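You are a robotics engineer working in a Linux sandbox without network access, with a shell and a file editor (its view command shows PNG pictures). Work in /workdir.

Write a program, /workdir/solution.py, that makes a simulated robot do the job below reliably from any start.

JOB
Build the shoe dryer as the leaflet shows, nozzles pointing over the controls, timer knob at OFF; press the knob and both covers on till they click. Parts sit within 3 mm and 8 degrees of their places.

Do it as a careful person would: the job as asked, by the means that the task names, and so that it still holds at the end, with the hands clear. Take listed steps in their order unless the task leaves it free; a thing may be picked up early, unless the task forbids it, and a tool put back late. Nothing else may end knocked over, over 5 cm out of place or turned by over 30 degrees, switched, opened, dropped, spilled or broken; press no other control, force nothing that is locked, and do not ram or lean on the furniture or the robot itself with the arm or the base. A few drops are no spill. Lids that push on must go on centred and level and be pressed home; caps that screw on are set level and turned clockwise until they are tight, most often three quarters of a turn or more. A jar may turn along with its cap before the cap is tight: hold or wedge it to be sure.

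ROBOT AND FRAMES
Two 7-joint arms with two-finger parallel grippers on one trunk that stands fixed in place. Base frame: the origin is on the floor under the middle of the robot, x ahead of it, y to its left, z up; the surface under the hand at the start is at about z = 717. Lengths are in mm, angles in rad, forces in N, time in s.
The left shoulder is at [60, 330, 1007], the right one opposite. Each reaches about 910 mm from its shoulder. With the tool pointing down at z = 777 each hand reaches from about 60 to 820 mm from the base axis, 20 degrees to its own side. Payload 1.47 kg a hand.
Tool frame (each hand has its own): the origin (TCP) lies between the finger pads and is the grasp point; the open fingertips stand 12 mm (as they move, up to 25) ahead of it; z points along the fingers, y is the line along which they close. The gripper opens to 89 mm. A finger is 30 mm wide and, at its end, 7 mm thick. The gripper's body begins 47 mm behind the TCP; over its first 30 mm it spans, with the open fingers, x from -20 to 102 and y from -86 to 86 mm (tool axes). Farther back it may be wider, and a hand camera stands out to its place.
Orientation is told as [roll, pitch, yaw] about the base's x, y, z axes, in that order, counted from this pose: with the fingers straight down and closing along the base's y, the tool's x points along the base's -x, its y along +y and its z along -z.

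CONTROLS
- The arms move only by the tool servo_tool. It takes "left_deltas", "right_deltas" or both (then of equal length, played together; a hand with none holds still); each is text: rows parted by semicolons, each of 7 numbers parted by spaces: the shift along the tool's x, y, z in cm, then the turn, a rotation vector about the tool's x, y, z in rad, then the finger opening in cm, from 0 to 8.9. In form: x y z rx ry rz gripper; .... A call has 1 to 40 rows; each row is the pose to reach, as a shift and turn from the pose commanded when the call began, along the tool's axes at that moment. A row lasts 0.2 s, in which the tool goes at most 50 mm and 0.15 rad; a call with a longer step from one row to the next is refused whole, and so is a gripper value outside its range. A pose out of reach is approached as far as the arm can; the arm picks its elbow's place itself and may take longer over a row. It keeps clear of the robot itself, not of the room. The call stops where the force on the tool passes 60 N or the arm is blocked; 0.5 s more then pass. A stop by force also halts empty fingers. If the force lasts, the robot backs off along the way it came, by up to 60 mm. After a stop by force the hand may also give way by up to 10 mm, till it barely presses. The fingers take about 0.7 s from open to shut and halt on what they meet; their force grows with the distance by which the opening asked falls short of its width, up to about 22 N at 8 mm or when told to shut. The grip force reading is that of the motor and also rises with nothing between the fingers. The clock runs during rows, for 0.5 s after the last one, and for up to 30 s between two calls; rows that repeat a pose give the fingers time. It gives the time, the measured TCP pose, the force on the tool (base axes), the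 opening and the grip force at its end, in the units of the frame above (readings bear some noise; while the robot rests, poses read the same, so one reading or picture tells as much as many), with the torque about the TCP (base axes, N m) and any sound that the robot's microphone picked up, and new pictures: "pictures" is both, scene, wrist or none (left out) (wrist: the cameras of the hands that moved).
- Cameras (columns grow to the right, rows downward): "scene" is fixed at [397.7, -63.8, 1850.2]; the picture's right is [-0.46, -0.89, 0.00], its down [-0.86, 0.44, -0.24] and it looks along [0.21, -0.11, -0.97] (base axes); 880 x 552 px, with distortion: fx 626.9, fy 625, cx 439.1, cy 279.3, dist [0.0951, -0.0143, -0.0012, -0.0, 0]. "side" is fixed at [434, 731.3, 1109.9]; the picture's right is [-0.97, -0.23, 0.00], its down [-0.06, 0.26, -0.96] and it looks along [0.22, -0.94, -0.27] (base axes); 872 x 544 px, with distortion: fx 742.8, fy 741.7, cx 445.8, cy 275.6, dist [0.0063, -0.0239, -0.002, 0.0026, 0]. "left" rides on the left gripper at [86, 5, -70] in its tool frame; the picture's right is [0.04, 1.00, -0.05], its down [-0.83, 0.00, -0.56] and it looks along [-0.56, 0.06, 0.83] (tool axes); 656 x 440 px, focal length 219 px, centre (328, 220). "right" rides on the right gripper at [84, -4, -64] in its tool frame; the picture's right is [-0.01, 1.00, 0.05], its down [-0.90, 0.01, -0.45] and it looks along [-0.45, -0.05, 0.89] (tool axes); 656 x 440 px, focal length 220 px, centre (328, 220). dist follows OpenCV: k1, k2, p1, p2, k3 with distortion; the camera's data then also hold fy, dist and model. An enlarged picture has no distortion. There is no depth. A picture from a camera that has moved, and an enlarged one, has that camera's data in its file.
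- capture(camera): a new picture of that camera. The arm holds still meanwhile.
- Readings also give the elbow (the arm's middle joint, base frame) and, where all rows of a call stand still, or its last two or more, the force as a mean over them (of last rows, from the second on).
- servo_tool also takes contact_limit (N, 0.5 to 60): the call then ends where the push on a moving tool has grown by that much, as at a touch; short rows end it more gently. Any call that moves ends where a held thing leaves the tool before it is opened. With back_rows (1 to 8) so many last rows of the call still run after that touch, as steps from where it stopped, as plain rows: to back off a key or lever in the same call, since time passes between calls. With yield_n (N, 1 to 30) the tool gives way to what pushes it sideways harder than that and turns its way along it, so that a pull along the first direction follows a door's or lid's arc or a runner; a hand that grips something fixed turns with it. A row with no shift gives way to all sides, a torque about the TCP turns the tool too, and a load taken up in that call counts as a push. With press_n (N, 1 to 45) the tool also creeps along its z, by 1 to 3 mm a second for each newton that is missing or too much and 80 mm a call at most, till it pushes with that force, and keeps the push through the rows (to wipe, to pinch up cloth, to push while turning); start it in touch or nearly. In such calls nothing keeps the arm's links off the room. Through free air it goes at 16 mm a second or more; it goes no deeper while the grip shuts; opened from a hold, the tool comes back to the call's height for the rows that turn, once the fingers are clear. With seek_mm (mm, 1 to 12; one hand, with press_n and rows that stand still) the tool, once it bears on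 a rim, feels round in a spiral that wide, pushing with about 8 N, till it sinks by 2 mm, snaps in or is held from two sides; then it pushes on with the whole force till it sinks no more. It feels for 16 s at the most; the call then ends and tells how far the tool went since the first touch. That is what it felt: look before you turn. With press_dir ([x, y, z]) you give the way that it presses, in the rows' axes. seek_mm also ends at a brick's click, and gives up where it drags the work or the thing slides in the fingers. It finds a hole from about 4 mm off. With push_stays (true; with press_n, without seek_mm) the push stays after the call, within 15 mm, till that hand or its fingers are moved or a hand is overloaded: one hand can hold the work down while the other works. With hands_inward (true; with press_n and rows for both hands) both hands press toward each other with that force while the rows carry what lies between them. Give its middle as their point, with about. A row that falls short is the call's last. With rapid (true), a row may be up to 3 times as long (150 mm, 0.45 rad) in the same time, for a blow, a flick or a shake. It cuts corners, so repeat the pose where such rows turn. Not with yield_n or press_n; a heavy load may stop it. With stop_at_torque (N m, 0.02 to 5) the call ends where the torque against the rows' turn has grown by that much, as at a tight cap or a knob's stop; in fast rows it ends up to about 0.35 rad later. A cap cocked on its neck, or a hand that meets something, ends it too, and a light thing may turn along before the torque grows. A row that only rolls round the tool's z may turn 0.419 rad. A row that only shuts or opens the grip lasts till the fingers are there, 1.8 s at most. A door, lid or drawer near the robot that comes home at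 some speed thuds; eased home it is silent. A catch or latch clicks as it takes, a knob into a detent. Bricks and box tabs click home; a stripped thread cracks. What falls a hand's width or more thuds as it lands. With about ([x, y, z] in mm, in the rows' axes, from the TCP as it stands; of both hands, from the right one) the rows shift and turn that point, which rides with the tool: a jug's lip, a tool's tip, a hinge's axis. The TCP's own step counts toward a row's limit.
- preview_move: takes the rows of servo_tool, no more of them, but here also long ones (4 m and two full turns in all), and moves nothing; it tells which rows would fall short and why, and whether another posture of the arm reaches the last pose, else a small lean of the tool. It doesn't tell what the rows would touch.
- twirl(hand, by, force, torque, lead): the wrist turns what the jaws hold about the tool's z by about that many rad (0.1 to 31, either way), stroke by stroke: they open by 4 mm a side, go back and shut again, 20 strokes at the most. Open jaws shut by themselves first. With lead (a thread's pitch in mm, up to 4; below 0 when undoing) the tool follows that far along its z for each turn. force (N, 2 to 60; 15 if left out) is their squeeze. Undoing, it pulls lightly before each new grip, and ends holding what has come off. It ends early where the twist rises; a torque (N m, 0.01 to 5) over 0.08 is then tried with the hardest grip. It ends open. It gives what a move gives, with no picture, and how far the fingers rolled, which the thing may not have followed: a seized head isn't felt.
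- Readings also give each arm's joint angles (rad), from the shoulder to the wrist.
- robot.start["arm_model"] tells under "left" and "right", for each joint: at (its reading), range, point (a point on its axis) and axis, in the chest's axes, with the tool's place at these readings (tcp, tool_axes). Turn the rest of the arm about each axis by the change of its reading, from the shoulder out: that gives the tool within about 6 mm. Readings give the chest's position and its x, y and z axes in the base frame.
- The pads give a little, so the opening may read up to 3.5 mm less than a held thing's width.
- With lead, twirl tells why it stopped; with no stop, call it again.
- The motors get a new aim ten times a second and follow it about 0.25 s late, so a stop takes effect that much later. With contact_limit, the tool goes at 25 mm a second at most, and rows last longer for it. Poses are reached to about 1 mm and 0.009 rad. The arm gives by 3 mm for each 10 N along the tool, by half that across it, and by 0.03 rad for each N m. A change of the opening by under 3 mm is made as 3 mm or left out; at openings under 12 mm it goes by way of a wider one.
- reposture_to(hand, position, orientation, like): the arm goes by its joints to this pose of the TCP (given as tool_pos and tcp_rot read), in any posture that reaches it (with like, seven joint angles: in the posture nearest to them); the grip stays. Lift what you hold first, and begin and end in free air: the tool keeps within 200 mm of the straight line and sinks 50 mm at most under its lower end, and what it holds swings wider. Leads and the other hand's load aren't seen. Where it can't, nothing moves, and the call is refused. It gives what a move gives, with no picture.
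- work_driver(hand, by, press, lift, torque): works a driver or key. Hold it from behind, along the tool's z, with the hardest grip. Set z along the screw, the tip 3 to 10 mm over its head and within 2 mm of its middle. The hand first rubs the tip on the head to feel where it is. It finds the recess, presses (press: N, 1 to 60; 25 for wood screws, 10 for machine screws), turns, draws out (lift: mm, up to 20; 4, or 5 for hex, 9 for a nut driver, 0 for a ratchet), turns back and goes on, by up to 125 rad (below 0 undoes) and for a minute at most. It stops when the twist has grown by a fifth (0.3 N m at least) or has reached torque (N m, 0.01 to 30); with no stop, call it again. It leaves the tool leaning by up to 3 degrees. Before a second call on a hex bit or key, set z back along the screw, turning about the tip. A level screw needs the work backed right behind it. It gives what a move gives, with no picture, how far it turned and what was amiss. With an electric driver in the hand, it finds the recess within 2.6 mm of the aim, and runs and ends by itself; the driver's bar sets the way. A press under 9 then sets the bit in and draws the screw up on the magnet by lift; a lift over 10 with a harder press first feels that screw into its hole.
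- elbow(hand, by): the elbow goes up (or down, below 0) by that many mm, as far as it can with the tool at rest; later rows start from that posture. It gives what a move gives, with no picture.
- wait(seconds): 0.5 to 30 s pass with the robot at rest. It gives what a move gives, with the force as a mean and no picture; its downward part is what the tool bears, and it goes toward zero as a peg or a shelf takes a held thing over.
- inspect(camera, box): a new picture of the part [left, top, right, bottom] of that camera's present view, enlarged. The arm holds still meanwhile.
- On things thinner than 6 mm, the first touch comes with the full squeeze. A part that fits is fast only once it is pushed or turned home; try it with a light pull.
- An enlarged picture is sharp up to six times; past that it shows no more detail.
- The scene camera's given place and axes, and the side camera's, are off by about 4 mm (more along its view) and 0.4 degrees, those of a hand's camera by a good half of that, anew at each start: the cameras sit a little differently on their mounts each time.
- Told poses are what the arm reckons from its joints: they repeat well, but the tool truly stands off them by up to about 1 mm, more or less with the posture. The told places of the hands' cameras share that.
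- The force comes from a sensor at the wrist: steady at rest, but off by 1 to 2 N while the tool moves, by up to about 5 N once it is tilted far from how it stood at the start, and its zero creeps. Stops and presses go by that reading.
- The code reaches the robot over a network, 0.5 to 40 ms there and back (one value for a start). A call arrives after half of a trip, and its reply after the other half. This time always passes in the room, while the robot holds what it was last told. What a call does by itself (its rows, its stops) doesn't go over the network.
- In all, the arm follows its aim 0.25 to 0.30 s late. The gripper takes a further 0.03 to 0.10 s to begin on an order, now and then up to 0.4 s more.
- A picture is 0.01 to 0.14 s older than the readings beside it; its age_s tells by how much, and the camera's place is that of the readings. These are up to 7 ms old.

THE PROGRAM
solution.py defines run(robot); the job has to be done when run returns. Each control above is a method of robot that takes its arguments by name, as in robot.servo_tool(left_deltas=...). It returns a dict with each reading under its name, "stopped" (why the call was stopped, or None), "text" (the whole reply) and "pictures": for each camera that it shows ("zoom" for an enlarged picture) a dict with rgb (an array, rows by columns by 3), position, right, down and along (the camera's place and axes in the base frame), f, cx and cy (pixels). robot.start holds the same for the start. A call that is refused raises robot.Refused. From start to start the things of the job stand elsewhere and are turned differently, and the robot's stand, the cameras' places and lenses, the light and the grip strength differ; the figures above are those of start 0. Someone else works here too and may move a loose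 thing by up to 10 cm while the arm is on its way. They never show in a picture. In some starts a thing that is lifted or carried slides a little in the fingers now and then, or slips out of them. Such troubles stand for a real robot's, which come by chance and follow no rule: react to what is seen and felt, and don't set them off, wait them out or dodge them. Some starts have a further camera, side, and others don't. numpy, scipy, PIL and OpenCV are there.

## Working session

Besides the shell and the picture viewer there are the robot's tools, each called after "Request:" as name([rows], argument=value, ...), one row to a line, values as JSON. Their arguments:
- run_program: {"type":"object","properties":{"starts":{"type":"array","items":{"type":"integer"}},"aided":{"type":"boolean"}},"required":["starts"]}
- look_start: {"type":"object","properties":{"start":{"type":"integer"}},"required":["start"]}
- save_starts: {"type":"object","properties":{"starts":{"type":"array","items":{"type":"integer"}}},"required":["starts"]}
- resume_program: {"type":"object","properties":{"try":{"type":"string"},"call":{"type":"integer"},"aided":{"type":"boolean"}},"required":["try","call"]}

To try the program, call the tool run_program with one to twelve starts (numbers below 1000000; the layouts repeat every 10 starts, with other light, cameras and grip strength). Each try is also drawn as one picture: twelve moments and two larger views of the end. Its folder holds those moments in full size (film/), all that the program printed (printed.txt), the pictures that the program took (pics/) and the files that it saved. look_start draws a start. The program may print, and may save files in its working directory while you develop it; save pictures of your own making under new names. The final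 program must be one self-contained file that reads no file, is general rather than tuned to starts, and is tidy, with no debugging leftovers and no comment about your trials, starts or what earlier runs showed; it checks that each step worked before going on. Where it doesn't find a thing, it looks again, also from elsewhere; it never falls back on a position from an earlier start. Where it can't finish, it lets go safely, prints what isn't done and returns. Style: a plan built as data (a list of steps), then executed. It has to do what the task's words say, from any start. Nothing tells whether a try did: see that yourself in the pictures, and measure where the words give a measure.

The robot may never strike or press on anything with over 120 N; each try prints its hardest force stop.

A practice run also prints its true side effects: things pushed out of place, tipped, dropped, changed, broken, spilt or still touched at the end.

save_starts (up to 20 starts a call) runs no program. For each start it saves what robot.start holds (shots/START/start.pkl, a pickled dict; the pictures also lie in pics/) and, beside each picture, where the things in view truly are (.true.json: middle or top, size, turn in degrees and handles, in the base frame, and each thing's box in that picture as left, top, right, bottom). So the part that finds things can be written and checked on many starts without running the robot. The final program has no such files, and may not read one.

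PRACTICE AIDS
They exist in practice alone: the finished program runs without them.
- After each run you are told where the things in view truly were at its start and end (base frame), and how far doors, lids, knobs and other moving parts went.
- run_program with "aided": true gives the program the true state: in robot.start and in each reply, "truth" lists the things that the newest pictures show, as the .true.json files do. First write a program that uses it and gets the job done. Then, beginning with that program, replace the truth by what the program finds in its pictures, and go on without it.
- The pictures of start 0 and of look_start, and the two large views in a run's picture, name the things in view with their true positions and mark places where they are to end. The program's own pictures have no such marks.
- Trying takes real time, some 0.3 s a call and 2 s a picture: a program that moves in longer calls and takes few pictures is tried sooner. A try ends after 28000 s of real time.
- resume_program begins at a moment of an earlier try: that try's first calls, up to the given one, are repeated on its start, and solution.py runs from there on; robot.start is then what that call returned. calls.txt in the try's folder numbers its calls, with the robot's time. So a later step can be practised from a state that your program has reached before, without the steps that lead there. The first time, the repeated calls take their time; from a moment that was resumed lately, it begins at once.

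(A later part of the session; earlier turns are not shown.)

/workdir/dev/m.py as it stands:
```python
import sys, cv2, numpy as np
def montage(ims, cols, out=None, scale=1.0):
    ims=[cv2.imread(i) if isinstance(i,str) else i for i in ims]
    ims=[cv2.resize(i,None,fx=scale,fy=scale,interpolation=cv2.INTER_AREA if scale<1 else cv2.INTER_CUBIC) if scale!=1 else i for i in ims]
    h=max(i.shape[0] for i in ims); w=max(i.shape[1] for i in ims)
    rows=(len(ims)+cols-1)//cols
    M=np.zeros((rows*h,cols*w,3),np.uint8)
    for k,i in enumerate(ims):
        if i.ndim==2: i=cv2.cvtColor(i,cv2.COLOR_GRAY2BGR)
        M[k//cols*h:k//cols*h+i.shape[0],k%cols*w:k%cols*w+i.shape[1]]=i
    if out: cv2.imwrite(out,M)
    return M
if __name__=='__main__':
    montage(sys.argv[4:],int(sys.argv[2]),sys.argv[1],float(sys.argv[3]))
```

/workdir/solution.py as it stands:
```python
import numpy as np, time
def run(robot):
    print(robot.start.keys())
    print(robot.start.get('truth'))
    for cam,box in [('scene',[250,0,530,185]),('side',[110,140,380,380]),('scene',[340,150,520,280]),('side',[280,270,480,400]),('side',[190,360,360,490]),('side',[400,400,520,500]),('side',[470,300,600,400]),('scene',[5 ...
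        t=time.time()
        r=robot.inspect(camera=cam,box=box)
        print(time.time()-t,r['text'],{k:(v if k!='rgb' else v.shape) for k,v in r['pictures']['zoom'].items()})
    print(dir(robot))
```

```bash
cd /workdir; mkdir -p src exp; cat > src/a_geom.py <<'E'
"""Builds the shoe dryer with two arms, from pictures and touch alone."""
import itertools
from dataclasses import dataclass, field

import cv2
import numpy as np
from scipy import ndimage
from scipy.optimize import least_squares
from scipy.spatial import ConvexHull, cKDTree
from scipy.spatial.transform import Rotation

# ======================================================================================
# Poses and cameras. Lengths are in mm; a pose is a 4 x 4 matrix.
# ======================================================================================

X, Y, Z = np.eye(3)
HANDS = ("left", "right")
TOOL_DOWN = np.diag([-1.0, 1.0, -1.0])


class Trouble(Exception):
    """A step did not work out."""


def unit(v):
    v = np.asarray(v, float)
    return v / np.maximum(np.linalg.norm(v, axis=-1, keepdims=True), 1e-12)


def length(v):
    return np.linalg.norm(v, axis=-1)


def rot(vector):
    return Rotation.from_rotvec(vector).as_matrix()


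def rotvec(matrix):
    return Rotation.from_matrix(matrix).as_rotvec()


def pose(position=(0, 0, 0), rotation=None):
    T = np.eye(4)
    T[:3, 3] = position
    if rotation is not None:
        T[:3, :3] = rotation
    return T


def spin(angle):
    return pose(rotation=rot(Z * angle))


def inv(T):
    return np.linalg.inv(T)


def apply(T, points):
    return np.asarray(points) @ T[:3, :3].T + T[:3, 3]


def shifted(T, by):
    T = T.copy()
    T[..., :3, 3] += by
    return T


def turned(T, vector, about):
    """T turned by a rotation vector about a point, both in T's outer frame."""
    R = rot(vector)
    return pose(about - R @ about, R) @ T


def gap(A, B):
    """Distance and angle between two poses."""
    return length(A[:3, 3] - B[:3, 3]), length(rotvec(A[:3, :3].T @ B[:3, :3]))


def heading(v):
    return np.arctan2(v[1], v[0])


def wrap(angle, period=2 * np.pi):
    return (angle + period / 2) % period - period / 2


def swing(a, b):
    """The shortest rotation vector that takes direction a to direction b."""
    axis = np.cross(a, b)
    angle = np.arctan2(length(axis), np.dot(a, b))
    if length(axis) < 1e-9:
        axis = np.cross(a, X if abs(a[0]) < 0.9 else Y)
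    return unit(axis) * angle


class View:
    """A picture without distortion, and the camera that took it."""

    def __init__(self, picture, correction=None):
        rgb = np.ascontiguousarray(picture["rgb"], dtype=np.uint8)
        self.f = float(picture["f"])
        self.centre = np.array([picture["cx"], picture["cy"]], float) - 0.5
        if picture.get("dist") is not None:
            ideal = np.array([[self.f, 0, self.centre[0]], [0, self.f, self.centre[1]], [0, 0, 1]])
            real = ideal.copy()
            real[1, 1] = picture.get("fy", self.f)
            rgb = cv2.undistort(rgb, real, np.array(picture["dist"], float), None, ideal)
        self.rgb = rgb
        self.size = np.array(rgb.shape[1::-1])
        u, _, vt = np.linalg.svd(np.column_stack([picture["right"], picture["down"], picture["along"]]))
        self.told = pose(picture["position"], u @ vt)
        self.correct(np.eye(4) if correction is None else correction)

    def correct(self, correction):
        self.pose = self.told @ correction
        self.eye = self.pose[:3, 3]

    def local(self, points):
        return (np.asarray(points) - self.eye) @ self.pose[:3, :3]

    def project(self, points):
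        p = self.local(points)
        return p[..., :2] / np.maximum(p[..., 2:], 1.0) * self.f + self.centre

    def rays(self, pixels):
        p = (np.asarray(pixels, float) - self.centre) / self.f
        return unit(np.concatenate([p, np.ones(p.shape[:-1] + (1,))], -1) @ self.pose[:3, :3].T)

    def on_level(self, pixels, z):
        """Where the rays of these pixels meet the level plane at height z."""
        d = self.rays(pixels)
        return self.eye + d * ((z - self.eye[2]) / np.minimum(d[..., 2:], -1e-6))

    def shows(self, pixels, margin=0):
        return np.all((pixels >= margin) & (pixels <= self.size - 1 - margin), axis=-1)
E
cat > exp/arm0.py <<'E'

class Chain:
    def __init__(self, model, chest):
        self.at = np.array(model["at"])
        self.low, self.high = np.array(model["range"]).T
        self.points = np.array(model["point"]) + chest
        self.axes = unit(model["axis"])
        self.tool = pose(np.array(model["tcp"]) + chest, Rotation.from_matrix(np.array(model["tool_axes"]).T).as_matrix())
        self.K = np.array([np.cross(np.eye(3), a) for a in self.axes])
    def forward(self, q):
        q = np.atleast_2d(q); n=len(q)
        R = np.tile(np.eye(3), (n, 1, 1)); t = np.zeros((n, 3))
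        P=np.empty((n,7,3)); A=np.empty((n,7,3))
        for j in range(7):
            P[:, j] = R @ self.points[j] + t
            A[:, j] = R @ self.axes[j]
            d = (q[:, j] - self.at[j])[:, None, None]
            R = R @ (np.eye(3) + np.sin(d) * self.K[j] + (1 - np.cos(d)) * (self.K[j] @ self.K[j]))
            t = P[:, j] - R @ self.points[j]
        T = np.tile(np.eye(4), (n, 1, 1)); T[:, :3, :3] = R; T[:, :3, 3] = t
        return T @ self.tool, P, A

import pickle, time
class H:
    def __init__(s,robot,hand):
        s.r=robot; s.h=hand; s.note(robot.start); s.cmd=s.T.copy(); s.open=89
        s.chain=Chain(robot.start['arm_model'][hand],np.array(robot.start['chest position']))
        s.mount=inv(s.T)@View(robot.start['pictures'][hand]).told
        s.yaw=0; s.lean=np.zeros(3)
    def note(s,r):
        s.last=r; s.T=pose(r[s.h+'_tool_pos'],Rotation.from_euler('xyz',r[s.h+'_tcp_rot']).as_matrix()@TOOL_DOWN); s.q=np.array(r[s.h+'_joint angles'])
    def send(s,Ts,**kw):
        for i in range(0,len(Ts),40):
            rows=[]
            for T in Ts[i:i+40]:
                D=inv(s.cmd)@T
                rows.append(' '.join('%.4f'%v for v in [*D[:3,3]/10,*rotvec(D[:3,:3]),s.open/10]))
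            t=time.time(); t0=s.last['time']
            r=s.r.servo_tool(**{s.h+'_deltas':';'.join(rows)},**kw); s.note(r)
            E=inv(T)@s.T
            print(s.h,'rows',len(rows),'real %.1f sim %.1f'%(time.time()-t,r['time']-t0),'err',E[:3,3].round(1),rotvec(E[:3,:3]).round(3),'q',s.q.round(2),'fk',(s.chain.forward(s.q)[0][0,:3,3]-s.T[:3,3]).round(1),r['stopped'])
            s.cmd=T if gap(T,s.T)[0]<3 and not r['stopped'] else s.T.copy()
        return r
    def go(s,p,yaw=None,lean=(0,0),**kw):
        """lean: the tool's z leans toward this xy direction by its length in degrees"""
        yaw=s.yaw if yaw is None else np.radians(yaw)
        lean=np.cross(-Z,np.radians([*lean,0]))
        p=np.array(p,float); p0=s.cmd[:3,3]
        n=int(max(length(p-p0)/40,(abs(yaw-s.yaw)+length(lean-s.lean))/0.13))+1
        Ts=[pose(p0+(p-p0)*t,rot(s.lean+(lean-s.lean)*t)@rot(Z*(s.yaw+(yaw-s.yaw)*t))@TOOL_DOWN) for t in np.arange(1,n+1)/n]
        s.yaw=yaw; s.lean=lean
        return s.send(Ts+[Ts[-1]],**kw)
    def shot(s,tag,c=None,rad=50,cam=None):
        cam=cam or s.h
        if c is None: p=s.r.capture(camera=cam)['pictures'][cam]
        else:
            v=View(s.r.start['pictures'][cam])
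            if cam==s.h: v.told=s.T@s.mount; v.correct(np.eye(4))
            uv=v.project(np.array(c)+rad*np.vstack([np.eye(3),-np.eye(3)]))
            lo=np.clip(uv.min(0),0,v.size-10); hi=np.clip(uv.max(0),lo+10,v.size)
            p=s.r.inspect(camera=cam,box=[int(x) for x in (*lo,*hi)])['pictures']['zoom']
        p=dict(p); p['rgb']=cv2.imencode('.png',p['rgb'])[1]
        SHOTS.append(dict(tag=tag,cam=cam,pic=p,tool=s.T.copy(),q=s.q,opening=s.last[s.h+'_opening'],c=c,reading={k:v for k,v in s.last.items() if k not in('pictures','text')}))
SHOTS=[]
def dump(): pickle.dump(SHOTS,open('shots.pkl','wb'))
E
cat > exp/e1.py <<'E'

def run(robot):
    import os
    print(os.getcwd(), os.path.exists('/workdir/src'), os.cpu_count())
    R=H(robot,'right'); L=H(robot,'left')
    try:
        # gripper shape from the side camera
        L.go([500,300,1010],0)
        for yaw in (0,-90):
            for o in (89,60,30,0):
                L.open=o; L.go([500,300,1010],yaw); L.send([L.cmd]*3)
                if yaw or o==89: L.shot('grip',[500,300,1040],75,'side')
                if o==89: L.shot('gripw',[500,300,1080],140,'side')
                if yaw: L.shot('own')
        print(L.last['text'])
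        L.open=89
        L.go([450,350,1000],-90)
        B=[690,-235,755]
        for p,yaw,lean in [([600,-330,930],90,(0,0)),([600,-235,930],180,(0,0)),([640,-330,930],260,(0,0)),([640,-170,930],90,(10,0)),([600,-200,900],90,(30,0)),([680,-330,920],180,(15,25)),([680,-160,920],180,(15,-25))]:
            R.go(p,yaw,lean); R.shot('wide'); R.shot('base',B,150)
    finally: dump()
E
cat src/a_geom.py exp/arm0.py exp/e1.py > solution.py
```

```text
(no output)
```

Request:
run_program(starts=[0], aided=true)

```text
start 0: the program ran to its end; ended at 48 s after 50 calls; force stops 0; side effects: none; picture: runs/003_start0/film.png
truly, at the start (base frame, mm): fan wheel middle [532.0, -148.0, 738.0], turned 60.0 degrees; air filter middle [497.0, -197.0, 729.0], turned 158.0 degrees; cedar block middle [642.0, -604.0, 736.0], turned -1.0 degrees; drip cup middle [871.0, 125.0, 731.0], turned -64.0 degrees; long air tube middle [763.0, -6.0, 793.0], turned 73.0 degrees; toe nozzle middle [807.0, 86.0, 763.0], turned 167.0 degrees; drip cup middle [595.0, 102.0, 731.0], turned 103.0 degrees; long air tube middle [700.0, 6.0, 793.0], turned 81.0 degrees; toe nozzle middle [734.0, 101.0, 739.0], turned -12.0 degrees; drip cup middle [496.0, -424.0, 731.0], turned -91.0 degrees; short air tube middle [573.0, -422.0, 764.0], turned -13.0 degrees; toe nozzle middle [662.0, -536.0, 763.0], turned -13.0 degrees; drip cup middle [442.0, -558.0, 731.0], turned 111.0 degrees; short air tube middle [719.0, -463.0, 764.0], turned -101.0 degrees; toe nozzle middle [578.0, -516.0, 763.0], turned -13.0 degrees; intake cover middle [588.0, -288.0, 734.0], turned -35.0 degrees
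truly, at the end (base frame, mm): fan wheel middle [532.0, -148.0, 738.0], turned 60.0 degrees; air filter middle [497.0, -197.0, 729.0], turned 158.0 degrees; cedar block middle [642.0, -604.0, 736.0], turned -1.0 degrees; drip cup middle [871.0, 125.0, 731.0], turned -64.0 degrees; long air tube middle [763.0, -6.0, 793.0], turned 73.0 degrees; toe nozzle middle [807.0, 86.0, 763.0], turned 167.0 degrees; drip cup middle [595.0, 102.0, 731.0], turned 103.0 degrees; long air tube middle [700.0, 6.0, 793.0], turned 81.0 degrees; toe nozzle middle [734.0, 101.0, 739.0], turned -12.0 degrees; drip cup middle [496.0, -424.0, 731.0], turned -91.0 degrees; short air tube middle [573.0, -422.0, 764.0], turned -13.0 degrees; toe nozzle middle [662.0, -536.0, 763.0], turned -13.0 degrees; drip cup middle [442.0, -558.0, 731.0], turned 111.0 degrees; short air tube middle [719.0, -463.0, 764.0], turned -101.0 degrees; toe nozzle middle [578.0, -516.0, 763.0], turned -13.0 degrees; intake cover middle [588.0, -288.0, 734.0], turned -35.0 degrees
 2.44 -1.83 -0.62  1.9  -1.56  2.55 -3.06] fk [ 0.1 -0.2  0.3] None
left rows 3 real 0.4 sim 1.2 err [ 0.  -0.1  0.4] [ 0.003  0.003 -0.58 ] q [ 2.44 -1.83 -0.62  1.9  -1.56  2.55 -3.06] fk [ 0.1 -0.2  0.3] None
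left rows 2 real 0.6 sim 1.4 err [ 0.  -0.1  0.4] [ 0.003  0.003 -0.58 ] q [ 2.44 -1.83 -0.62  1.9  -1.56  2.55 -3.06] fk [ 0.1 -0.2  0.3] None
left rows 3 real 0.7 sim 1.2 err [ 0.  -0.1  0.4] [ 0.003  0.003 -0.58 ] q [ 2.44 -1.83 -0.62  1.9  -1.56  2.55 -3.06] fk [ 0.1 -0.2  0.3] None
time: 22.8
left_tool_pos: [499.9, 300.0, 1009.6]
left_tcp_rot: [-0.002, 0.004, -0.991]
left_wrist_force: [0.3, 0.2, 0.1]
left_mean force: [0.25, 0.21, -0.03]
left_ft_torque: [-0.03, 0.05, 0.0]
left_opening: 0.0
left_grasp_force: 18.0
left_joint angles: [2.443, -1.834, -0.616, 1.899, -1.557, 2.552, -3.061]
left_elbow: [305.1, 496.2, 972.0]
right_tool_pos: [460.5, -445.5, 1008.0]
right_tcp_rot: [0.0, 0.002, 0.0]
right_wrist_force: [0.0, 0.0, -0.1]
right_mean force: [-0.01, 0.1, -0.03]
right_ft_torque: [-0.01, 0.0, -0.01]
right_opening: 88.8
right_grasp_force: 0.0
right_joint angles: [-1.204, -0.307, 0.827, 2.129, 0.237, 1.236, 2.66]
right_elbow: [75.9, -265.0, 1296.8]
left joints allow a turn about the tool's z of: [0.0, -6.109]
chest position: [-0.0, -0.1, 1007.0]
chest axes: [[1.0, 0.0, 0.0], [0.0, 1.0, 0.0], [0.0, 0.0, 1.0]]
left rows 3 real 0.5 sim 1.3 err [-35.  -19.5   0.2] [ 0.     0.    -0.579] q [ 2.3  -1.9  -0.61  2.12 -1.34  2.55 -2.9 ] fk [ 0.4  0.  -0.2] None
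right rows 14 real 1.3 sim 27.4 err [ 0.  -0.2 -0.2] [-0.001  0.002  0.005] q [-0.85  0.44  0.99  1.8  -0.41  1.13  1.85] fk [-0.4  0.6 -0.6] None
right rows 14 real 1.5 sim 3.4 err [-0.5  0.  -0.4] [-0.     0.002  0.002] q [-0.82  0.66  1.26  1.74 -0.66  1.24  0.61] fk [-0.2 -0.4 -0.3] None
right rows 12 real 1.2 sim 3.1 err [-0.3  0.1 -0.3] [0.002 0.005 0.002] q [-0.93  0.92  1.39  1.56 -0.9   1.43 -0.87] fk [0.  0.1 0.3] None
right rows 26 real 2.1 sim 5.8 err [-0.4 -0.1 -0.5] [ 0.001 -0.    -0.002] q [-0.5   0.54  0.96  1.71 -0.6   1.    2.22] fk [ 0.  -0.  -0.1] None
right rows 4 real 0.5 sim 1.4 err [-0.4  0.3  0.1] [ 0.001 -0.002  0.001] q [-0.65  0.22  0.88  2.25 -0.87  0.33  2.52] fk [ 0.1 -0.5  0. ] None
right rows 17 real 1.4 sim 4.1 err [-0.3  0.3 -0. ] [-0.001  0.001 -0.003] q [-1.14  1.03  1.39  1.72 -0.71  0.92  0.31] fk [ 0.2 -0.2  0.3] None
right rows 8 real 0.8 sim 2.2 err [ 0.3 -0.3 -0.4] [ 0.005 -0.004  0.   ] q [-0.17  0.79  0.92  1.39 -1.12  1.43  0.9 ] fk [ 0.1 -0.8 -0.3] None
```

```bash
cd /workdir; head -12 runs/003_start0/printed.txt; ls runs/003_start0; cat > dev/sh.py <<'E'
import sys,pickle,cv2,numpy as np
sys.path.insert(0,'/workdir/dev')
from m import montage
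def load(run):
    S=pickle.load(open(f'/workdir/runs/{run}/shots.pkl','rb'))
    for s in S: s['pic']['rgb']=cv2.imdecode(s['pic']['rgb'],1)
    return S
def bgr(s): return s['pic']['rgb'][...,::-1].copy()
E
python3 - <<'E'
import sys; sys.path.insert(0,'dev')
from sh import *
S=load('003_start0')
montage([bgr(s) for s in S if s['tag'] in('grip','gripw','own')],3,'v/a.png',0.65)
montage([bgr(s) for s in S if s['tag'] in('base',)][:6],3,'v/b.png',0.9)
E
```

```text
/workdir/runs/003_start0 True 2
left rows 9 real 0.9 sim 2.4 err [0.  0.4 0.6] [ 0.    -0.002  0.   ] q [ 0.14 -0.12 -0.06  2.05 -0.01  1.21 -3.07] fk [-0.2 -0.1 -0.4] None
left rows 2 real 0.4 sim 1.0 err [0.  0.1 0.6] [-0.002 -0.002 -0.   ] q [ 0.14 -0.12 -0.06  2.05 -0.01  1.21 -3.07] fk [ 0.   0.2 -0.3] None
left rows 3 real 0.4 sim 1.1 err [0.  0.1 0.6] [-0.002 -0.002 -0.   ] q [ 0.14 -0.12 -0.06  2.05 -0.01  1.21 -3.07] fk [ 0.   0.2 -0.3] None
left rows 2 real 0.5 sim 1.3 err [0.  0.1 0.6] [-0.002 -0.002 -0.   ] q [ 0.14 -0.12 -0.06  2.05 -0.01  1.21 -3.07] fk [ 0.   0.2 -0.3] None
left rows 3 real 0.6 sim 1.2 err [0.  0.1 0.6] [-0.002 -0.002 -0.   ] q [ 0.14 -0.12 -0.06  2.05 -0.01  1.21 -3.07] fk [ 0.   0.2 -0.3] None
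left rows 2 real 0.4 sim 1.1 err [0.  0.1 0.6] [-0.002 -0.002 -0.   ] q [ 0.14 -0.12 -0.06  2.05 -0.01  1.21 -3.07] fk [ 0.   0.2 -0.3] None
left rows 3 real 0.4 sim 1.2 err [0.  0.1 0.6] [-0.002 -0.002 -0.   ] q [ 0.14 -0.12 -0.06  2.05 -0.01  1.21 -3.07] fk [ 0.   0.2 -0.3] None
left rows 2 real 0.5 sim 1.1 err [0.  0.1 0.6] [-0.002 -0.002 -0.   ] q [ 0.14 -0.12 -0.06  2.05 -0.01  1.21 -3.07] fk [ 0.   0.2 -0.3] None
left rows 3 real 0.5 sim 1.2 err [0.  0.1 0.6] [-0.002 -0.002 -0.   ] q [ 0.14 -0.12 -0.06  2.05 -0.01  1.21 -3.07] fk [ 0.   0.2 -0.3] None
left rows 14 real 1.3 sim 2.6 err [-1.3  0.7  1.8] [ 0.003 -0.001 -0.576] q [ 2.44 -1.84 -0.62  1.9  -1.56  2.55 -3.06] fk [-0.4 -0.3 -0.2] None
left rows 3 real 0.4 sim 1.1 err [ 0.  -0.1  0.4] [ 0.003  0.003 -0.58 ] q [ 2.44 -1.83 -0.62  1.9  -1.56  2.55 -3.06] fk [ 0.1 -0.2  0.3] None
calls.txt
film
film.png
pics
printed.txt
shots.pkl
solution.py
```

View /workdir/v/a.png

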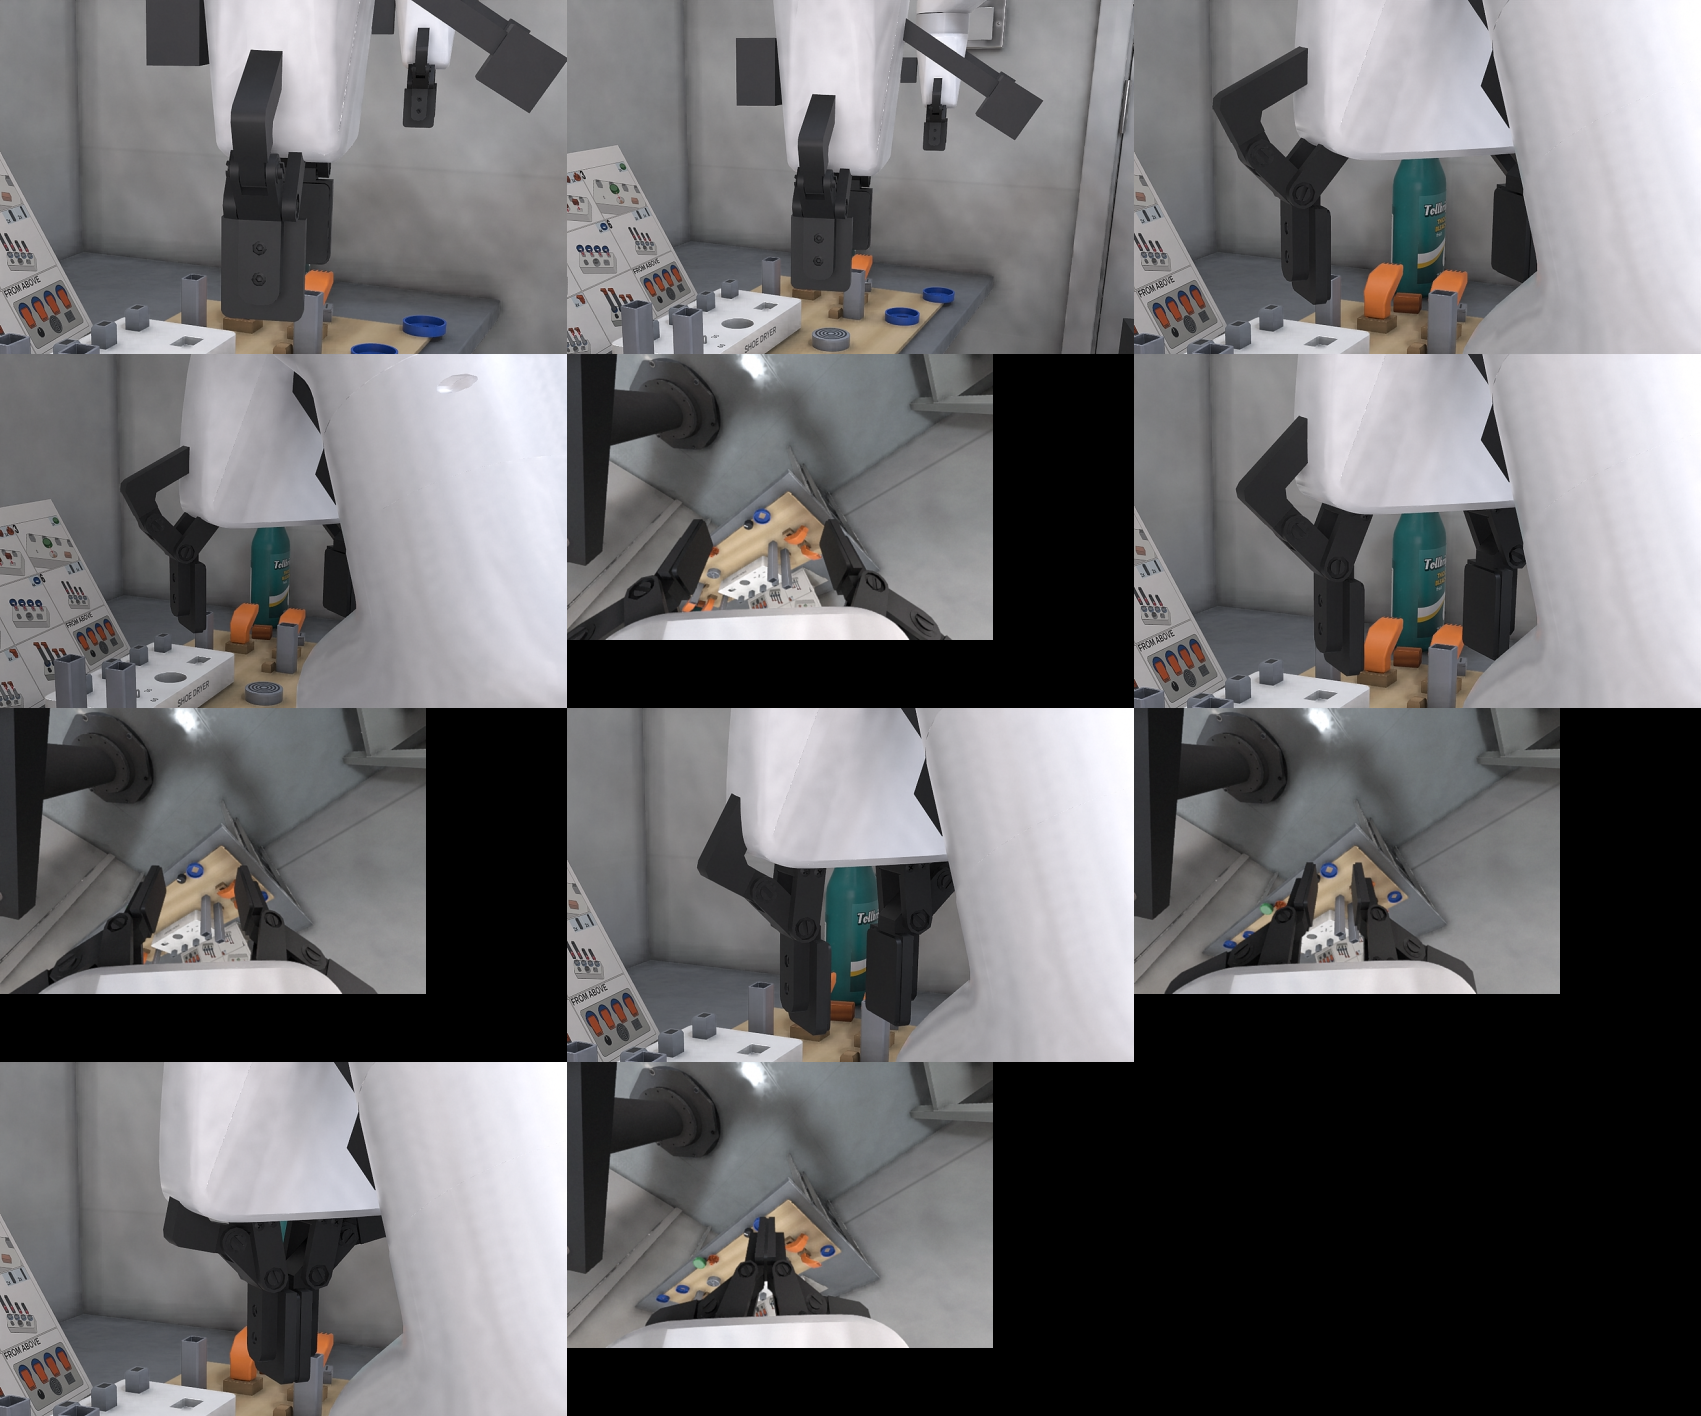

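View /workdir/v/b.png

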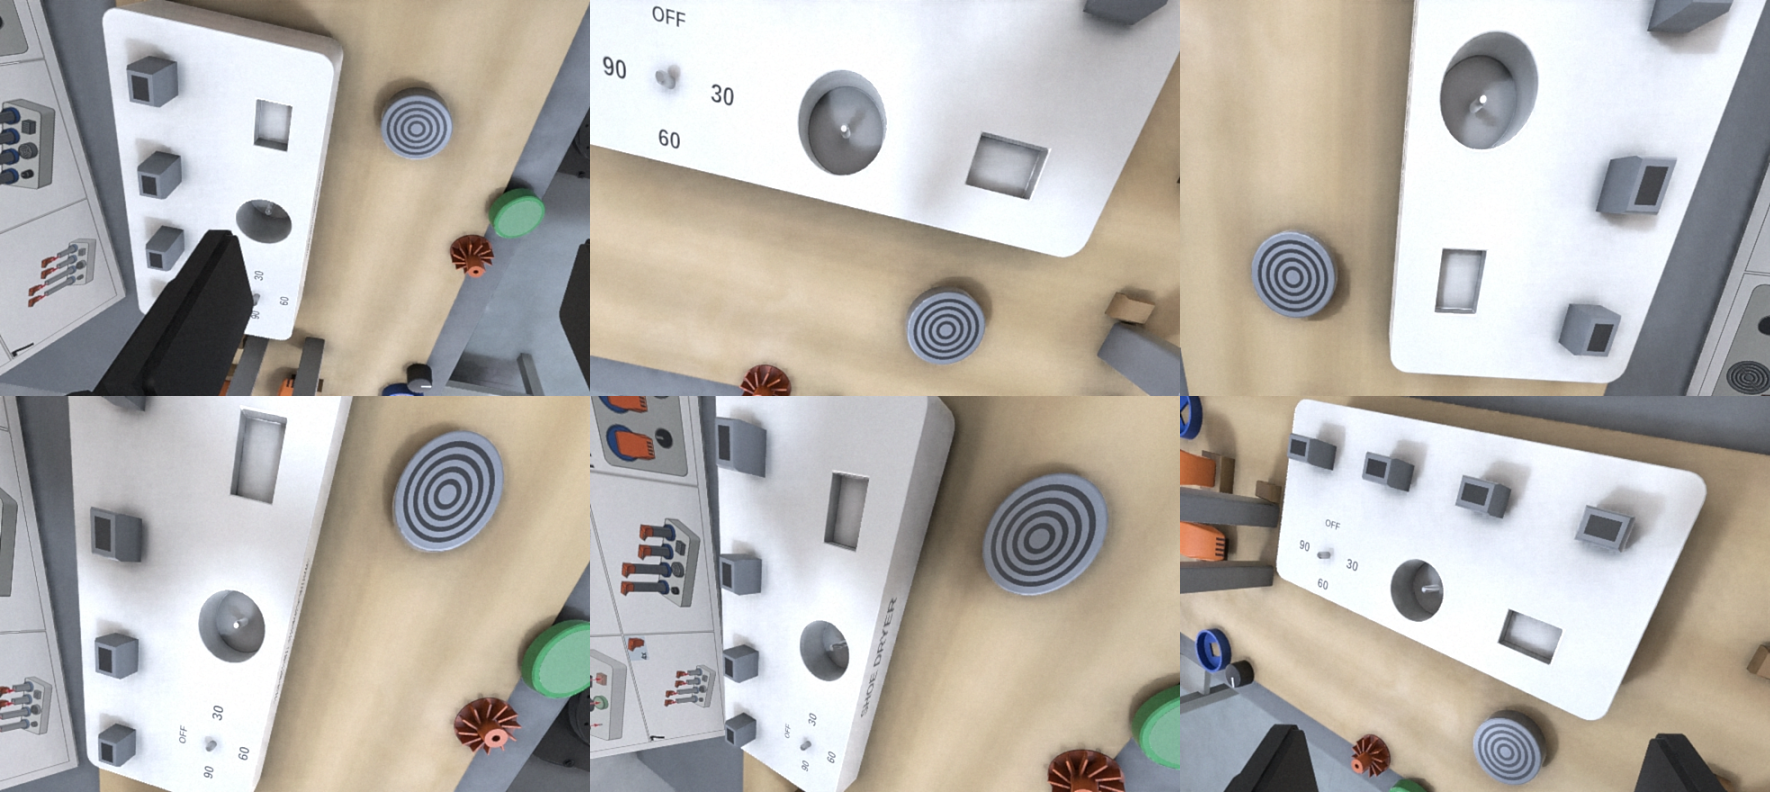

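```bash
cd /workdir; sed -i 's/^            print(s.h,/            log(s.h,/' exp/arm0.py; cat >> exp/arm0.py <<'E'
def log(*a):
    with open('log.txt','a') as f: print(*a,file=f)
def sees(H,c,rad):
    v=View(H.r.start['pictures'][H.h]); v.told=H.T@H.mount; v.correct(np.eye(4))
    uv=v.project(np.array(c)+0.6*rad*np.vstack([np.eye(3),-np.eye(3)]))
    return v.shows(uv).all() and uv[:,1].max()<380 and length(v.eye-c)<380
E
cat > exp/e2.py <<'E'

def run(robot):
    R=H(robot,'right'); L=H(robot,'left')
    P=dict(knob=([575,55,735],35),cup=([595,102,731],38),noz_a=([807,86,763],52),noz_b=([734,101,739],58),tube=([700,6,793],85),fan=([532,-148,738],32),filt=([497,-197,729],35),
      cover=([588,-288,734],38),cedar=([642,-604,736],32),lid=([565,-585,735],40),noz_c=([578,-516,763],52),noz_d=([662,-536,763],52),stube=([573,-422,764],55),cup2=([496,-424,731],38),
      well=([665,-228,755],45),pocket=([650,-318,760],35),shaft=([685,-140,765],45),spig=([735,-283,770],35))
    def views(A,poses):
        for p,yaw,lean in poses:
            A.go(p,yaw,lean)
            if sees(A,[690,-235,755],60): A.shot('base',[690,-235,755],150)
            for k,(c,r) in P.items():
                if sees(A,c,r): A.shot(k,c,r)
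    try:
        log(robot.preview_move(left_deltas='-60 0 0 0 0 0 8.9; 0 0 0 0 0 2.5 8.9; 0 0 0 0 0 -1 8.9'))
        log(robot.preview_move(left_deltas='-10 0 0 0 0 0 8.9'))
        for o in (89,50,15):
            L.open=o; L.go([510,250,1000],100); L.send([L.cmd]*3)
            L.shot('grip',[510,250,1045],85,'side')
        L.open=89
        L.go([560,100,930],190); L.shot('gripw',None,0,'side')
        views(L,[([600,-60,900],90,(0,0)),([520,-100,900],150,(0,0)),([560,-130,910],60,(10,-15)),([560,-150,900],200,(10,-25)),([560,-140,920],140,(25,-25)),([520,60,880],180,(0,0)),([580,80,880],90,(0,0)),([600,100,880],250,(0,-10)),([720,120,910],170,(0,0)),([740,120,910],260,(20,-25)),([740,90,920],80,(25,10)),([650,130,900],70,(40,0))])
        L.go([450,400,1000],90)
        views(R,[([600,-330,930],90,(0,0)),([620,-235,960],180,(0,0)),([660,-260,930],270,(0,0)),([640,-200,930],90,(10,0)),([560,-220,900],90,(30,0)),([680,-330,920],180,(15,25)),([680,-160,920],180,(15,-25)),([520,-220,860],270,(0,0)),([540,-450,880],270,(0,-15)),([560,-520,890],180,(0,0)),([640,-520,890],230,(0,-20)),([560,-500,900],100,(15,0)),([480,-500,880],180,(30,0))])
        R.go([450,-400,1000],90)
        t=time.time()
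        r=robot.reposture_to(hand='right',position=[450,-400,1000],orientation=[0,0,3.0],like=[0,0,0,2.1,0,1.2,0]); log(time.time()-t,r['text'])
    finally: dump()
E
cat src/a_geom.py exp/arm0.py exp/e2.py > solution.py
```

```text
(no output)
```

Request:
run_program(starts=[0], aided=true)

```text
start 0: the program ran to its end; ended at 120 s after 217 calls; force stops 0; side effects: none; picture: runs/004_start0/film.png
truly, at the start (base frame, mm): fan wheel middle [532.0, -148.0, 738.0], turned 60.0 degrees; air filter middle [497.0, -197.0, 729.0], turned 158.0 degrees; cedar block middle [642.0, -604.0, 736.0], turned -1.0 degrees; drip cup middle [871.0, 125.0, 731.0], turned -64.0 degrees; long air tube middle [763.0, -6.0, 793.0], turned 73.0 degrees; toe nozzle middle [807.0, 86.0, 763.0], turned 167.0 degrees; drip cup middle [595.0, 102.0, 731.0], turned 103.0 degrees; long air tube middle [700.0, 6.0, 793.0], turned 81.0 degrees; toe nozzle middle [734.0, 101.0, 739.0], turned -12.0 degrees; drip cup middle [496.0, -424.0, 731.0], turned -91.0 degrees; short air tube middle [573.0, -422.0, 764.0], turned -13.0 degrees; toe nozzle middle [662.0, -536.0, 763.0], turned -13.0 degrees; drip cup middle [442.0, -558.0, 731.0], turned 111.0 degrees; short air tube middle [719.0, -463.0, 764.0], turned -101.0 degrees; toe nozzle middle [578.0, -516.0, 763.0], turned -13.0 degrees; intake cover middle [588.0, -288.0, 734.0], turned -35.0 degrees
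truly, at the end (base frame, mm): fan wheel middle [532.0, -148.0, 738.0], turned 60.0 degrees; air filter middle [497.0, -197.0, 729.0], turned 158.0 degrees; cedar block middle [642.0, -604.0, 736.0], turned -1.0 degrees; drip cup middle [871.0, 125.0, 731.0], turned -64.0 degrees; long air tube middle [763.0, -6.0, 793.0], turned 73.0 degrees; toe nozzle middle [807.0, 86.0, 763.0], turned 167.0 degrees; drip cup middle [595.0, 102.0, 731.0], turned 103.0 degrees; long air tube middle [700.0, 6.0, 793.0], turned 81.0 degrees; toe nozzle middle [734.0, 101.0, 739.0], turned -12.0 degrees; drip cup middle [496.0, -424.0, 731.0], turned -91.0 degrees; short air tube middle [573.0, -422.0, 764.0], turned -13.0 degrees; toe nozzle middle [662.0, -536.0, 763.0], turned -13.0 degrees; drip cup middle [442.0, -558.0, 731.0], turned 111.0 degrees; short air tube middle [719.0, -463.0, 764.0], turned -101.0 degrees; toe nozzle middle [578.0, -516.0, 763.0], turned -13.0 degrees; intake cover middle [588.0, -288.0, 734.0], turned -35.0 degrees
```

```bash
cd /workdir; cut -c1-900 runs/004_start0/log.txt | sed 's/ fk .*\]//' | grep -v "^left_\|chest"; python3 - <<'E'
import sys; sys.path.insert(0,'dev')
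from sh import *
import collections
S=load('004_start0')
print(collections.Counter(s['tag'] for s in S))
E
```

```text
{'stopped': None, 'text': 'left hand would fall short: row 1, 2, 3 (row 1: the arm is stretched; short by 403.0 mm and 0.0 rad; another posture of the arm reaches the last pose)', 'left hand would fall short': 'row 1, 2, 3 (row 1: the arm is stretched; short by 403.0 mm and 0.0 rad; another posture of the arm reaches the last pose)', 'truth': [{'name': 'fan wheel', 'centre': [532.0, -148.0, 738.0], 'size': [41.0, 41.0, 26.0], 'yaw': 60.0, 'tilt': 0, 'foot_top_z': [725.0, 751.0]}, {'name': 'air filter', 'centre': [497.0, -197.0, 729.0], 'size': [48.0, 48.0, 14.0], 'yaw': 158.0, 'tilt': 14, 'foot_top_z': [715.0, 742.0]}, {'name': 'cedar block', 'centre': [642.0, -604.0, 736.0], 'size': [35.0, 23.0, 22.0], 'yaw': -1.0, 'tilt': 0, 'foot_top_z': [725.0, 747.0]}, {'name': 'drip cup', 'centre': [871.0, 125.0, 731.0], 'size': [54.0, 54.0, 13.0], 'yaw': -64.0, 'tilt': 0, 'foot_top_z': [725.0, 738
{'stopped': None, 'text': 'every row is in reach', 'every row is in reach': '', 'truth': [{'name': 'fan wheel', 'centre': [532.0, -148.0, 738.0], 'size': [41.0, 41.0, 26.0], 'yaw': 60.0, 'tilt': 0, 'foot_top_z': [725.0, 751.0]}, {'name': 'air filter', 'centre': [497.0, -197.0, 729.0], 'size': [48.0, 48.0, 14.0], 'yaw': 158.0, 'tilt': 14, 'foot_top_z': [715.0, 742.0]}, {'name': 'cedar block', 'centre': [642.0, -604.0, 736.0], 'size': [35.0, 23.0, 22.0], 'yaw': -1.0, 'tilt': 0, 'foot_top_z': [725.0, 747.0]}, {'name': 'drip cup', 'centre': [871.0, 125.0, 731.0], 'size': [54.0, 54.0, 13.0], 'yaw': -64.0, 'tilt': 0, 'foot_top_z': [725.0, 738.0]}, {'name': 'long air tube', 'centre': [763.0, -6.0, 793.0], 'size': [29.0, 23.0, 135.0], 'yaw': 73.0, 'tilt': 0, 'foot_top_z': [725.0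, 860.0]}, {'name': 'toe nozzle', 'centre': [807.0, 86.0, 763.0], 'size': [39.0, 62.0, 75.0], 'yaw': 167.0, 'tilt': 1, 
left rows 15 real 1.7 sim 3.7 err [-0.1 -0.1  0.3] [ 0.     0.003 -0.001] q [ 0.18 -0.06 -0.    2.02  0.    1.19 -1.22] None
left rows 3 real 0.6 sim 1.1 err [ 0.1 -0.1  0.4] [-0.     0.002  0.001] q [ 0.18 -0.06 -0.    2.02  0.    1.19 -1.22] None
left rows 2 real 0.6 sim 1.2 err [ 0.2 -0.1  0.4] [-0.     0.002  0.001] q [ 0.18 -0.06 -0.    2.02  0.    1.19 -1.22] None
left rows 3 real 0.9 sim 1.2 err [ 0.1 -0.1  0.4] [-0.     0.002  0.001] q [ 0.18 -0.06 -0.    2.02  0.    1.19 -1.22] None
left rows 2 real 0.7 sim 1.4 err [ 0.1 -0.1  0.4] [-0.     0.002  0.001] q [ 0.18 -0.06 -0.    2.02  0.    1.19 -1.22] None
left rows 3 real 0.6 sim 1.1 err [ 0.1 -0.1  0.4] [-0.     0.002  0.001] q [ 0.18 -0.06 -0.    2.02  0.    1.19 -1.22] None
left rows 14 real 1.6 sim 3.5 err [-0.2  0.1 -0.2] [ 0.004 -0.003  0.003] q [ 0.38  0.3   0.05  1.76 -0.02  1.08  0.62] None
left rows 15 real 1.6 sim 3.6 err [-0.3  0.2  0.5] [-0.002 -0.     0.002] q [ 0.42  0.79  0.34  1.12 -0.25  1.27 -0.83] None
left rows 10 real 1.1 sim 2.8 err [-0.1  0.3  0.2] [-0.004  0.002  0.003] q [ 0.61  0.61  0.19  1.4  -0.12  1.14  0.29] None
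left rows 16 real 1.5 sim 4.0 err [0.2 0.4 0.2] [-0.    -0.     0.005] q [ 0.32  0.61  0.51  1.54 -0.29  0.76 -1.21] None
left rows 22 real 1.9 sim 5.3 err [-0.3 -0.3  0.3] [ 0.001 -0.001  0.001] q [0.61 0.56 0.14 1.63 0.26 0.55 0.86] None
left rows 12 real 1.2 sim 3.3 err [-0.1  0.6 -0.2] [-0.004  0.004 -0.001] q [ 0.59  0.46  0.17  1.85 -0.14  0.22  0.15] None
left rows 12 real 1.1 sim 3.4 err [-0.1  0.3  0.2] [-0.004 -0.004  0.002] q [ 0.48  0.3   0.05  1.91 -0.01  0.93  0.54] None
left rows 14 real 1.2 sim 3.5 err [ 0.3 -0.1  0.2] [0.    0.    0.004] q [ 0.23  0.45  0.26  1.71 -0.13  1.   -1.04] None
left rows 24 real 2.0 sim 5.6 err [-0.4 -0.3  0.7] [ 0.002 -0.     0.   ] q [ 0.49  0.44 -0.16  1.74  0.29  0.93  1.4 ] None
left rows 14 real 1.3 sim 3.6 err [-0.4 -0.4  0. ] [-0.002 -0.002  0.002] q [ 0.3   0.92  0.01  0.83 -0.    1.39  0.13] None
left rows 18 real 1.6 sim 4.4 err [-0.4  0.3 -0. ] [-0.001  0.001  0.002] q [ 0.26  0.61 -0.03  1.52  0.61  0.64  1.21] None
left rows 30 real 2.5 sim 6.8 err [0.4 0.4 0.6] [-0.     0.     0.001] q [ 0.35  0.7   0.1   1.32 -0.53  0.86 -1.03] None
left rows 5 real 0.6 sim 1.6 err [-0.1  0.4  0.1] [-0.001  0.003  0.004] q [ 0.4   0.32 -0.12  2.06 -1.05  0.18 -0.64] None
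left rows 10 real 1.0 sim 2.7 err [ 0.3 -0.2 -0.2] [ 0.     0.002 -0.002] q [-0.05 -0.27 -0.12  2.22 -0.03  1.19 -1.72] None
right rows 14 real 1.3 sim 67.2 err [-0.2 -0.2  0.1] [-0.    -0.002 -0.004] q [-0.86  0.44  1.    1.8  -0.41  1.12  1.84] None
right rows 14 real 1.4 sim 3.7 err [-0.2 -0.4  0. ] [0.003 0.    0.002] q [-0.75  0.69  1.25  1.59 -0.66  1.35  0.58] None
right rows 14 real 1.4 sim 3.8 err [ 0.6 -0.2 -0.3] [-0.     0.005  0.   ] q [-0.72  0.96  1.35  1.44 -0.93  1.47 -0.96] None
right rows 27 real 2.3 sim 6.3 err [-0.5 -0.  -0.2] [ 0.001 -0.002  0.002] q [-0.57  0.51  0.96  1.75 -0.56  0.97  2.16] None
right rows 4 real 0.6 sim 1.8 err [-0.2  0.3 -0.5] [0.    0.002 0.003] q [-0.93  0.01  1.12  2.45 -0.55  0.2   2.27] None
right rows 17 real 1.5 sim 4.4 err [-0.5 -0.2 -0.3] [ 0.001 -0.004  0.002] q [-1.13  0.96  1.33  1.73 -0.61  0.89  0.26] None
right rows 8 real 0.9 sim 2.5 err [-0.4 -0.3 -0.1] [ 0.001 -0.     0.   ] q [-0.13  0.76  0.85  1.4  -1.08  1.39  0.89] None
right rows 17 real 1.5 sim 4.3 err [ 0.2 -0.7  0. ] [-0.005 -0.002 -0.002] q [-1.06  0.77  1.46  2.13 -0.89  1.11 -0.72] None
right rows 7 real 0.8 sim 2.2 err [ 0.  -0.3  0.4] [-0.002 -0.    -0.002] q [-1.38  0.7   1.44  2.06 -1.04  1.24 -1.05] None
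right rows 16 real 1.5 sim 4.0 err [0.5 0.  0.1] [-0.002 -0.003 -0.002] q [-1.37  0.66  1.22  1.85 -0.69  1.14  0.1 ] None
right rows 11 real 1.1 sim 3.1 err [0.7 0.2 0.1] [0.001 0.    0.004] q [-0.97  0.78  1.07  1.58 -1.07  1.31 -0.52] None
right rows 22 real 1.9 sim 5.2 err [ 0.3 -0.1 -0.3] [-0.003  0.002 -0.001] q [-1.55  0.36  1.25  2.16 -0.43  0.65  1.34] None
right rows 14 real 1.4 sim 3.7 err [-0.4  0.  -0. ] [-0.001  0.002  0.001] q [-2.23  0.6   1.65  2.58 -1.04  0.31  0.25] None
right rows 18 real 1.6 sim 4.6 err [ 0.2 -0.2  0. ] [ 0.004  0.002 -0.002] q [-2.43  0.39  2.36  2.22 -0.29  1.22  1.64] None
1.7992713451385498 time: 120.5
right_tool_pos: [450.3, -399.5, 1000.3]
right_tcp_rot: [0.005, 0.002, 3.002]
right_wrist_force: [0.4, 0.0, -0.3]
right_ft_torque: [0.0, 0.06, -0.01]
right_opening: 88.8
right_grasp_force: 0.1
right_joint angles: [-0.206, -0.269, 0.03, 2.224, 0.003, 1.185, -0.038]
right_elbow: [33.9, -323.1, 1303.0]
Counter({'cover': 14, 'pocket': 14, 'fan': 13, 'shaft': 12, 'filt': 12, 'well': 12, 'spig': 12, 'base': 11, 'knob': 9, 'cup': 9, 'stube': 9, 'tube': 8, 'noz_a': 7, 'noz_b': 7, 'cup2': 7, 'cedar': 5, 'lid': 5, 'noz_c': 5, 'noz_d': 5, 'grip': 3, 'gripw': 1})
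```

```bash
cd /workdir; python3 - <<'E'
import sys; sys.path.insert(0,'dev')
from sh import *
S=load('004_start0')
def g(t,idx): 
    L=[(i,s) for i,s in enumerate(S) if s['tag']==t]
    o=[]
    for k in idx:
        im=bgr(L[k][1])[:,108:548].copy(); cv2.putText(im,str(L[k][0]),(5,25),0,0.9,(0,0,255),2); o.append(im)
    return o
montage(g('noz_a',[3,4,5,6])+g('noz_b',[3,4,5,6])+g('noz_c',[1,2,3,4])+g('lid',[2,3])+g('cedar',[2,3])+g('knob',[4])+g('fan',[0])+g('filt',[1])+g('cup',[5])+g('shaft',[4])+g('spig',[8])+g('pocket',[9])+g('well',[8]),6,'v/a.png',0.7)
E
```

```text
(no output)
```

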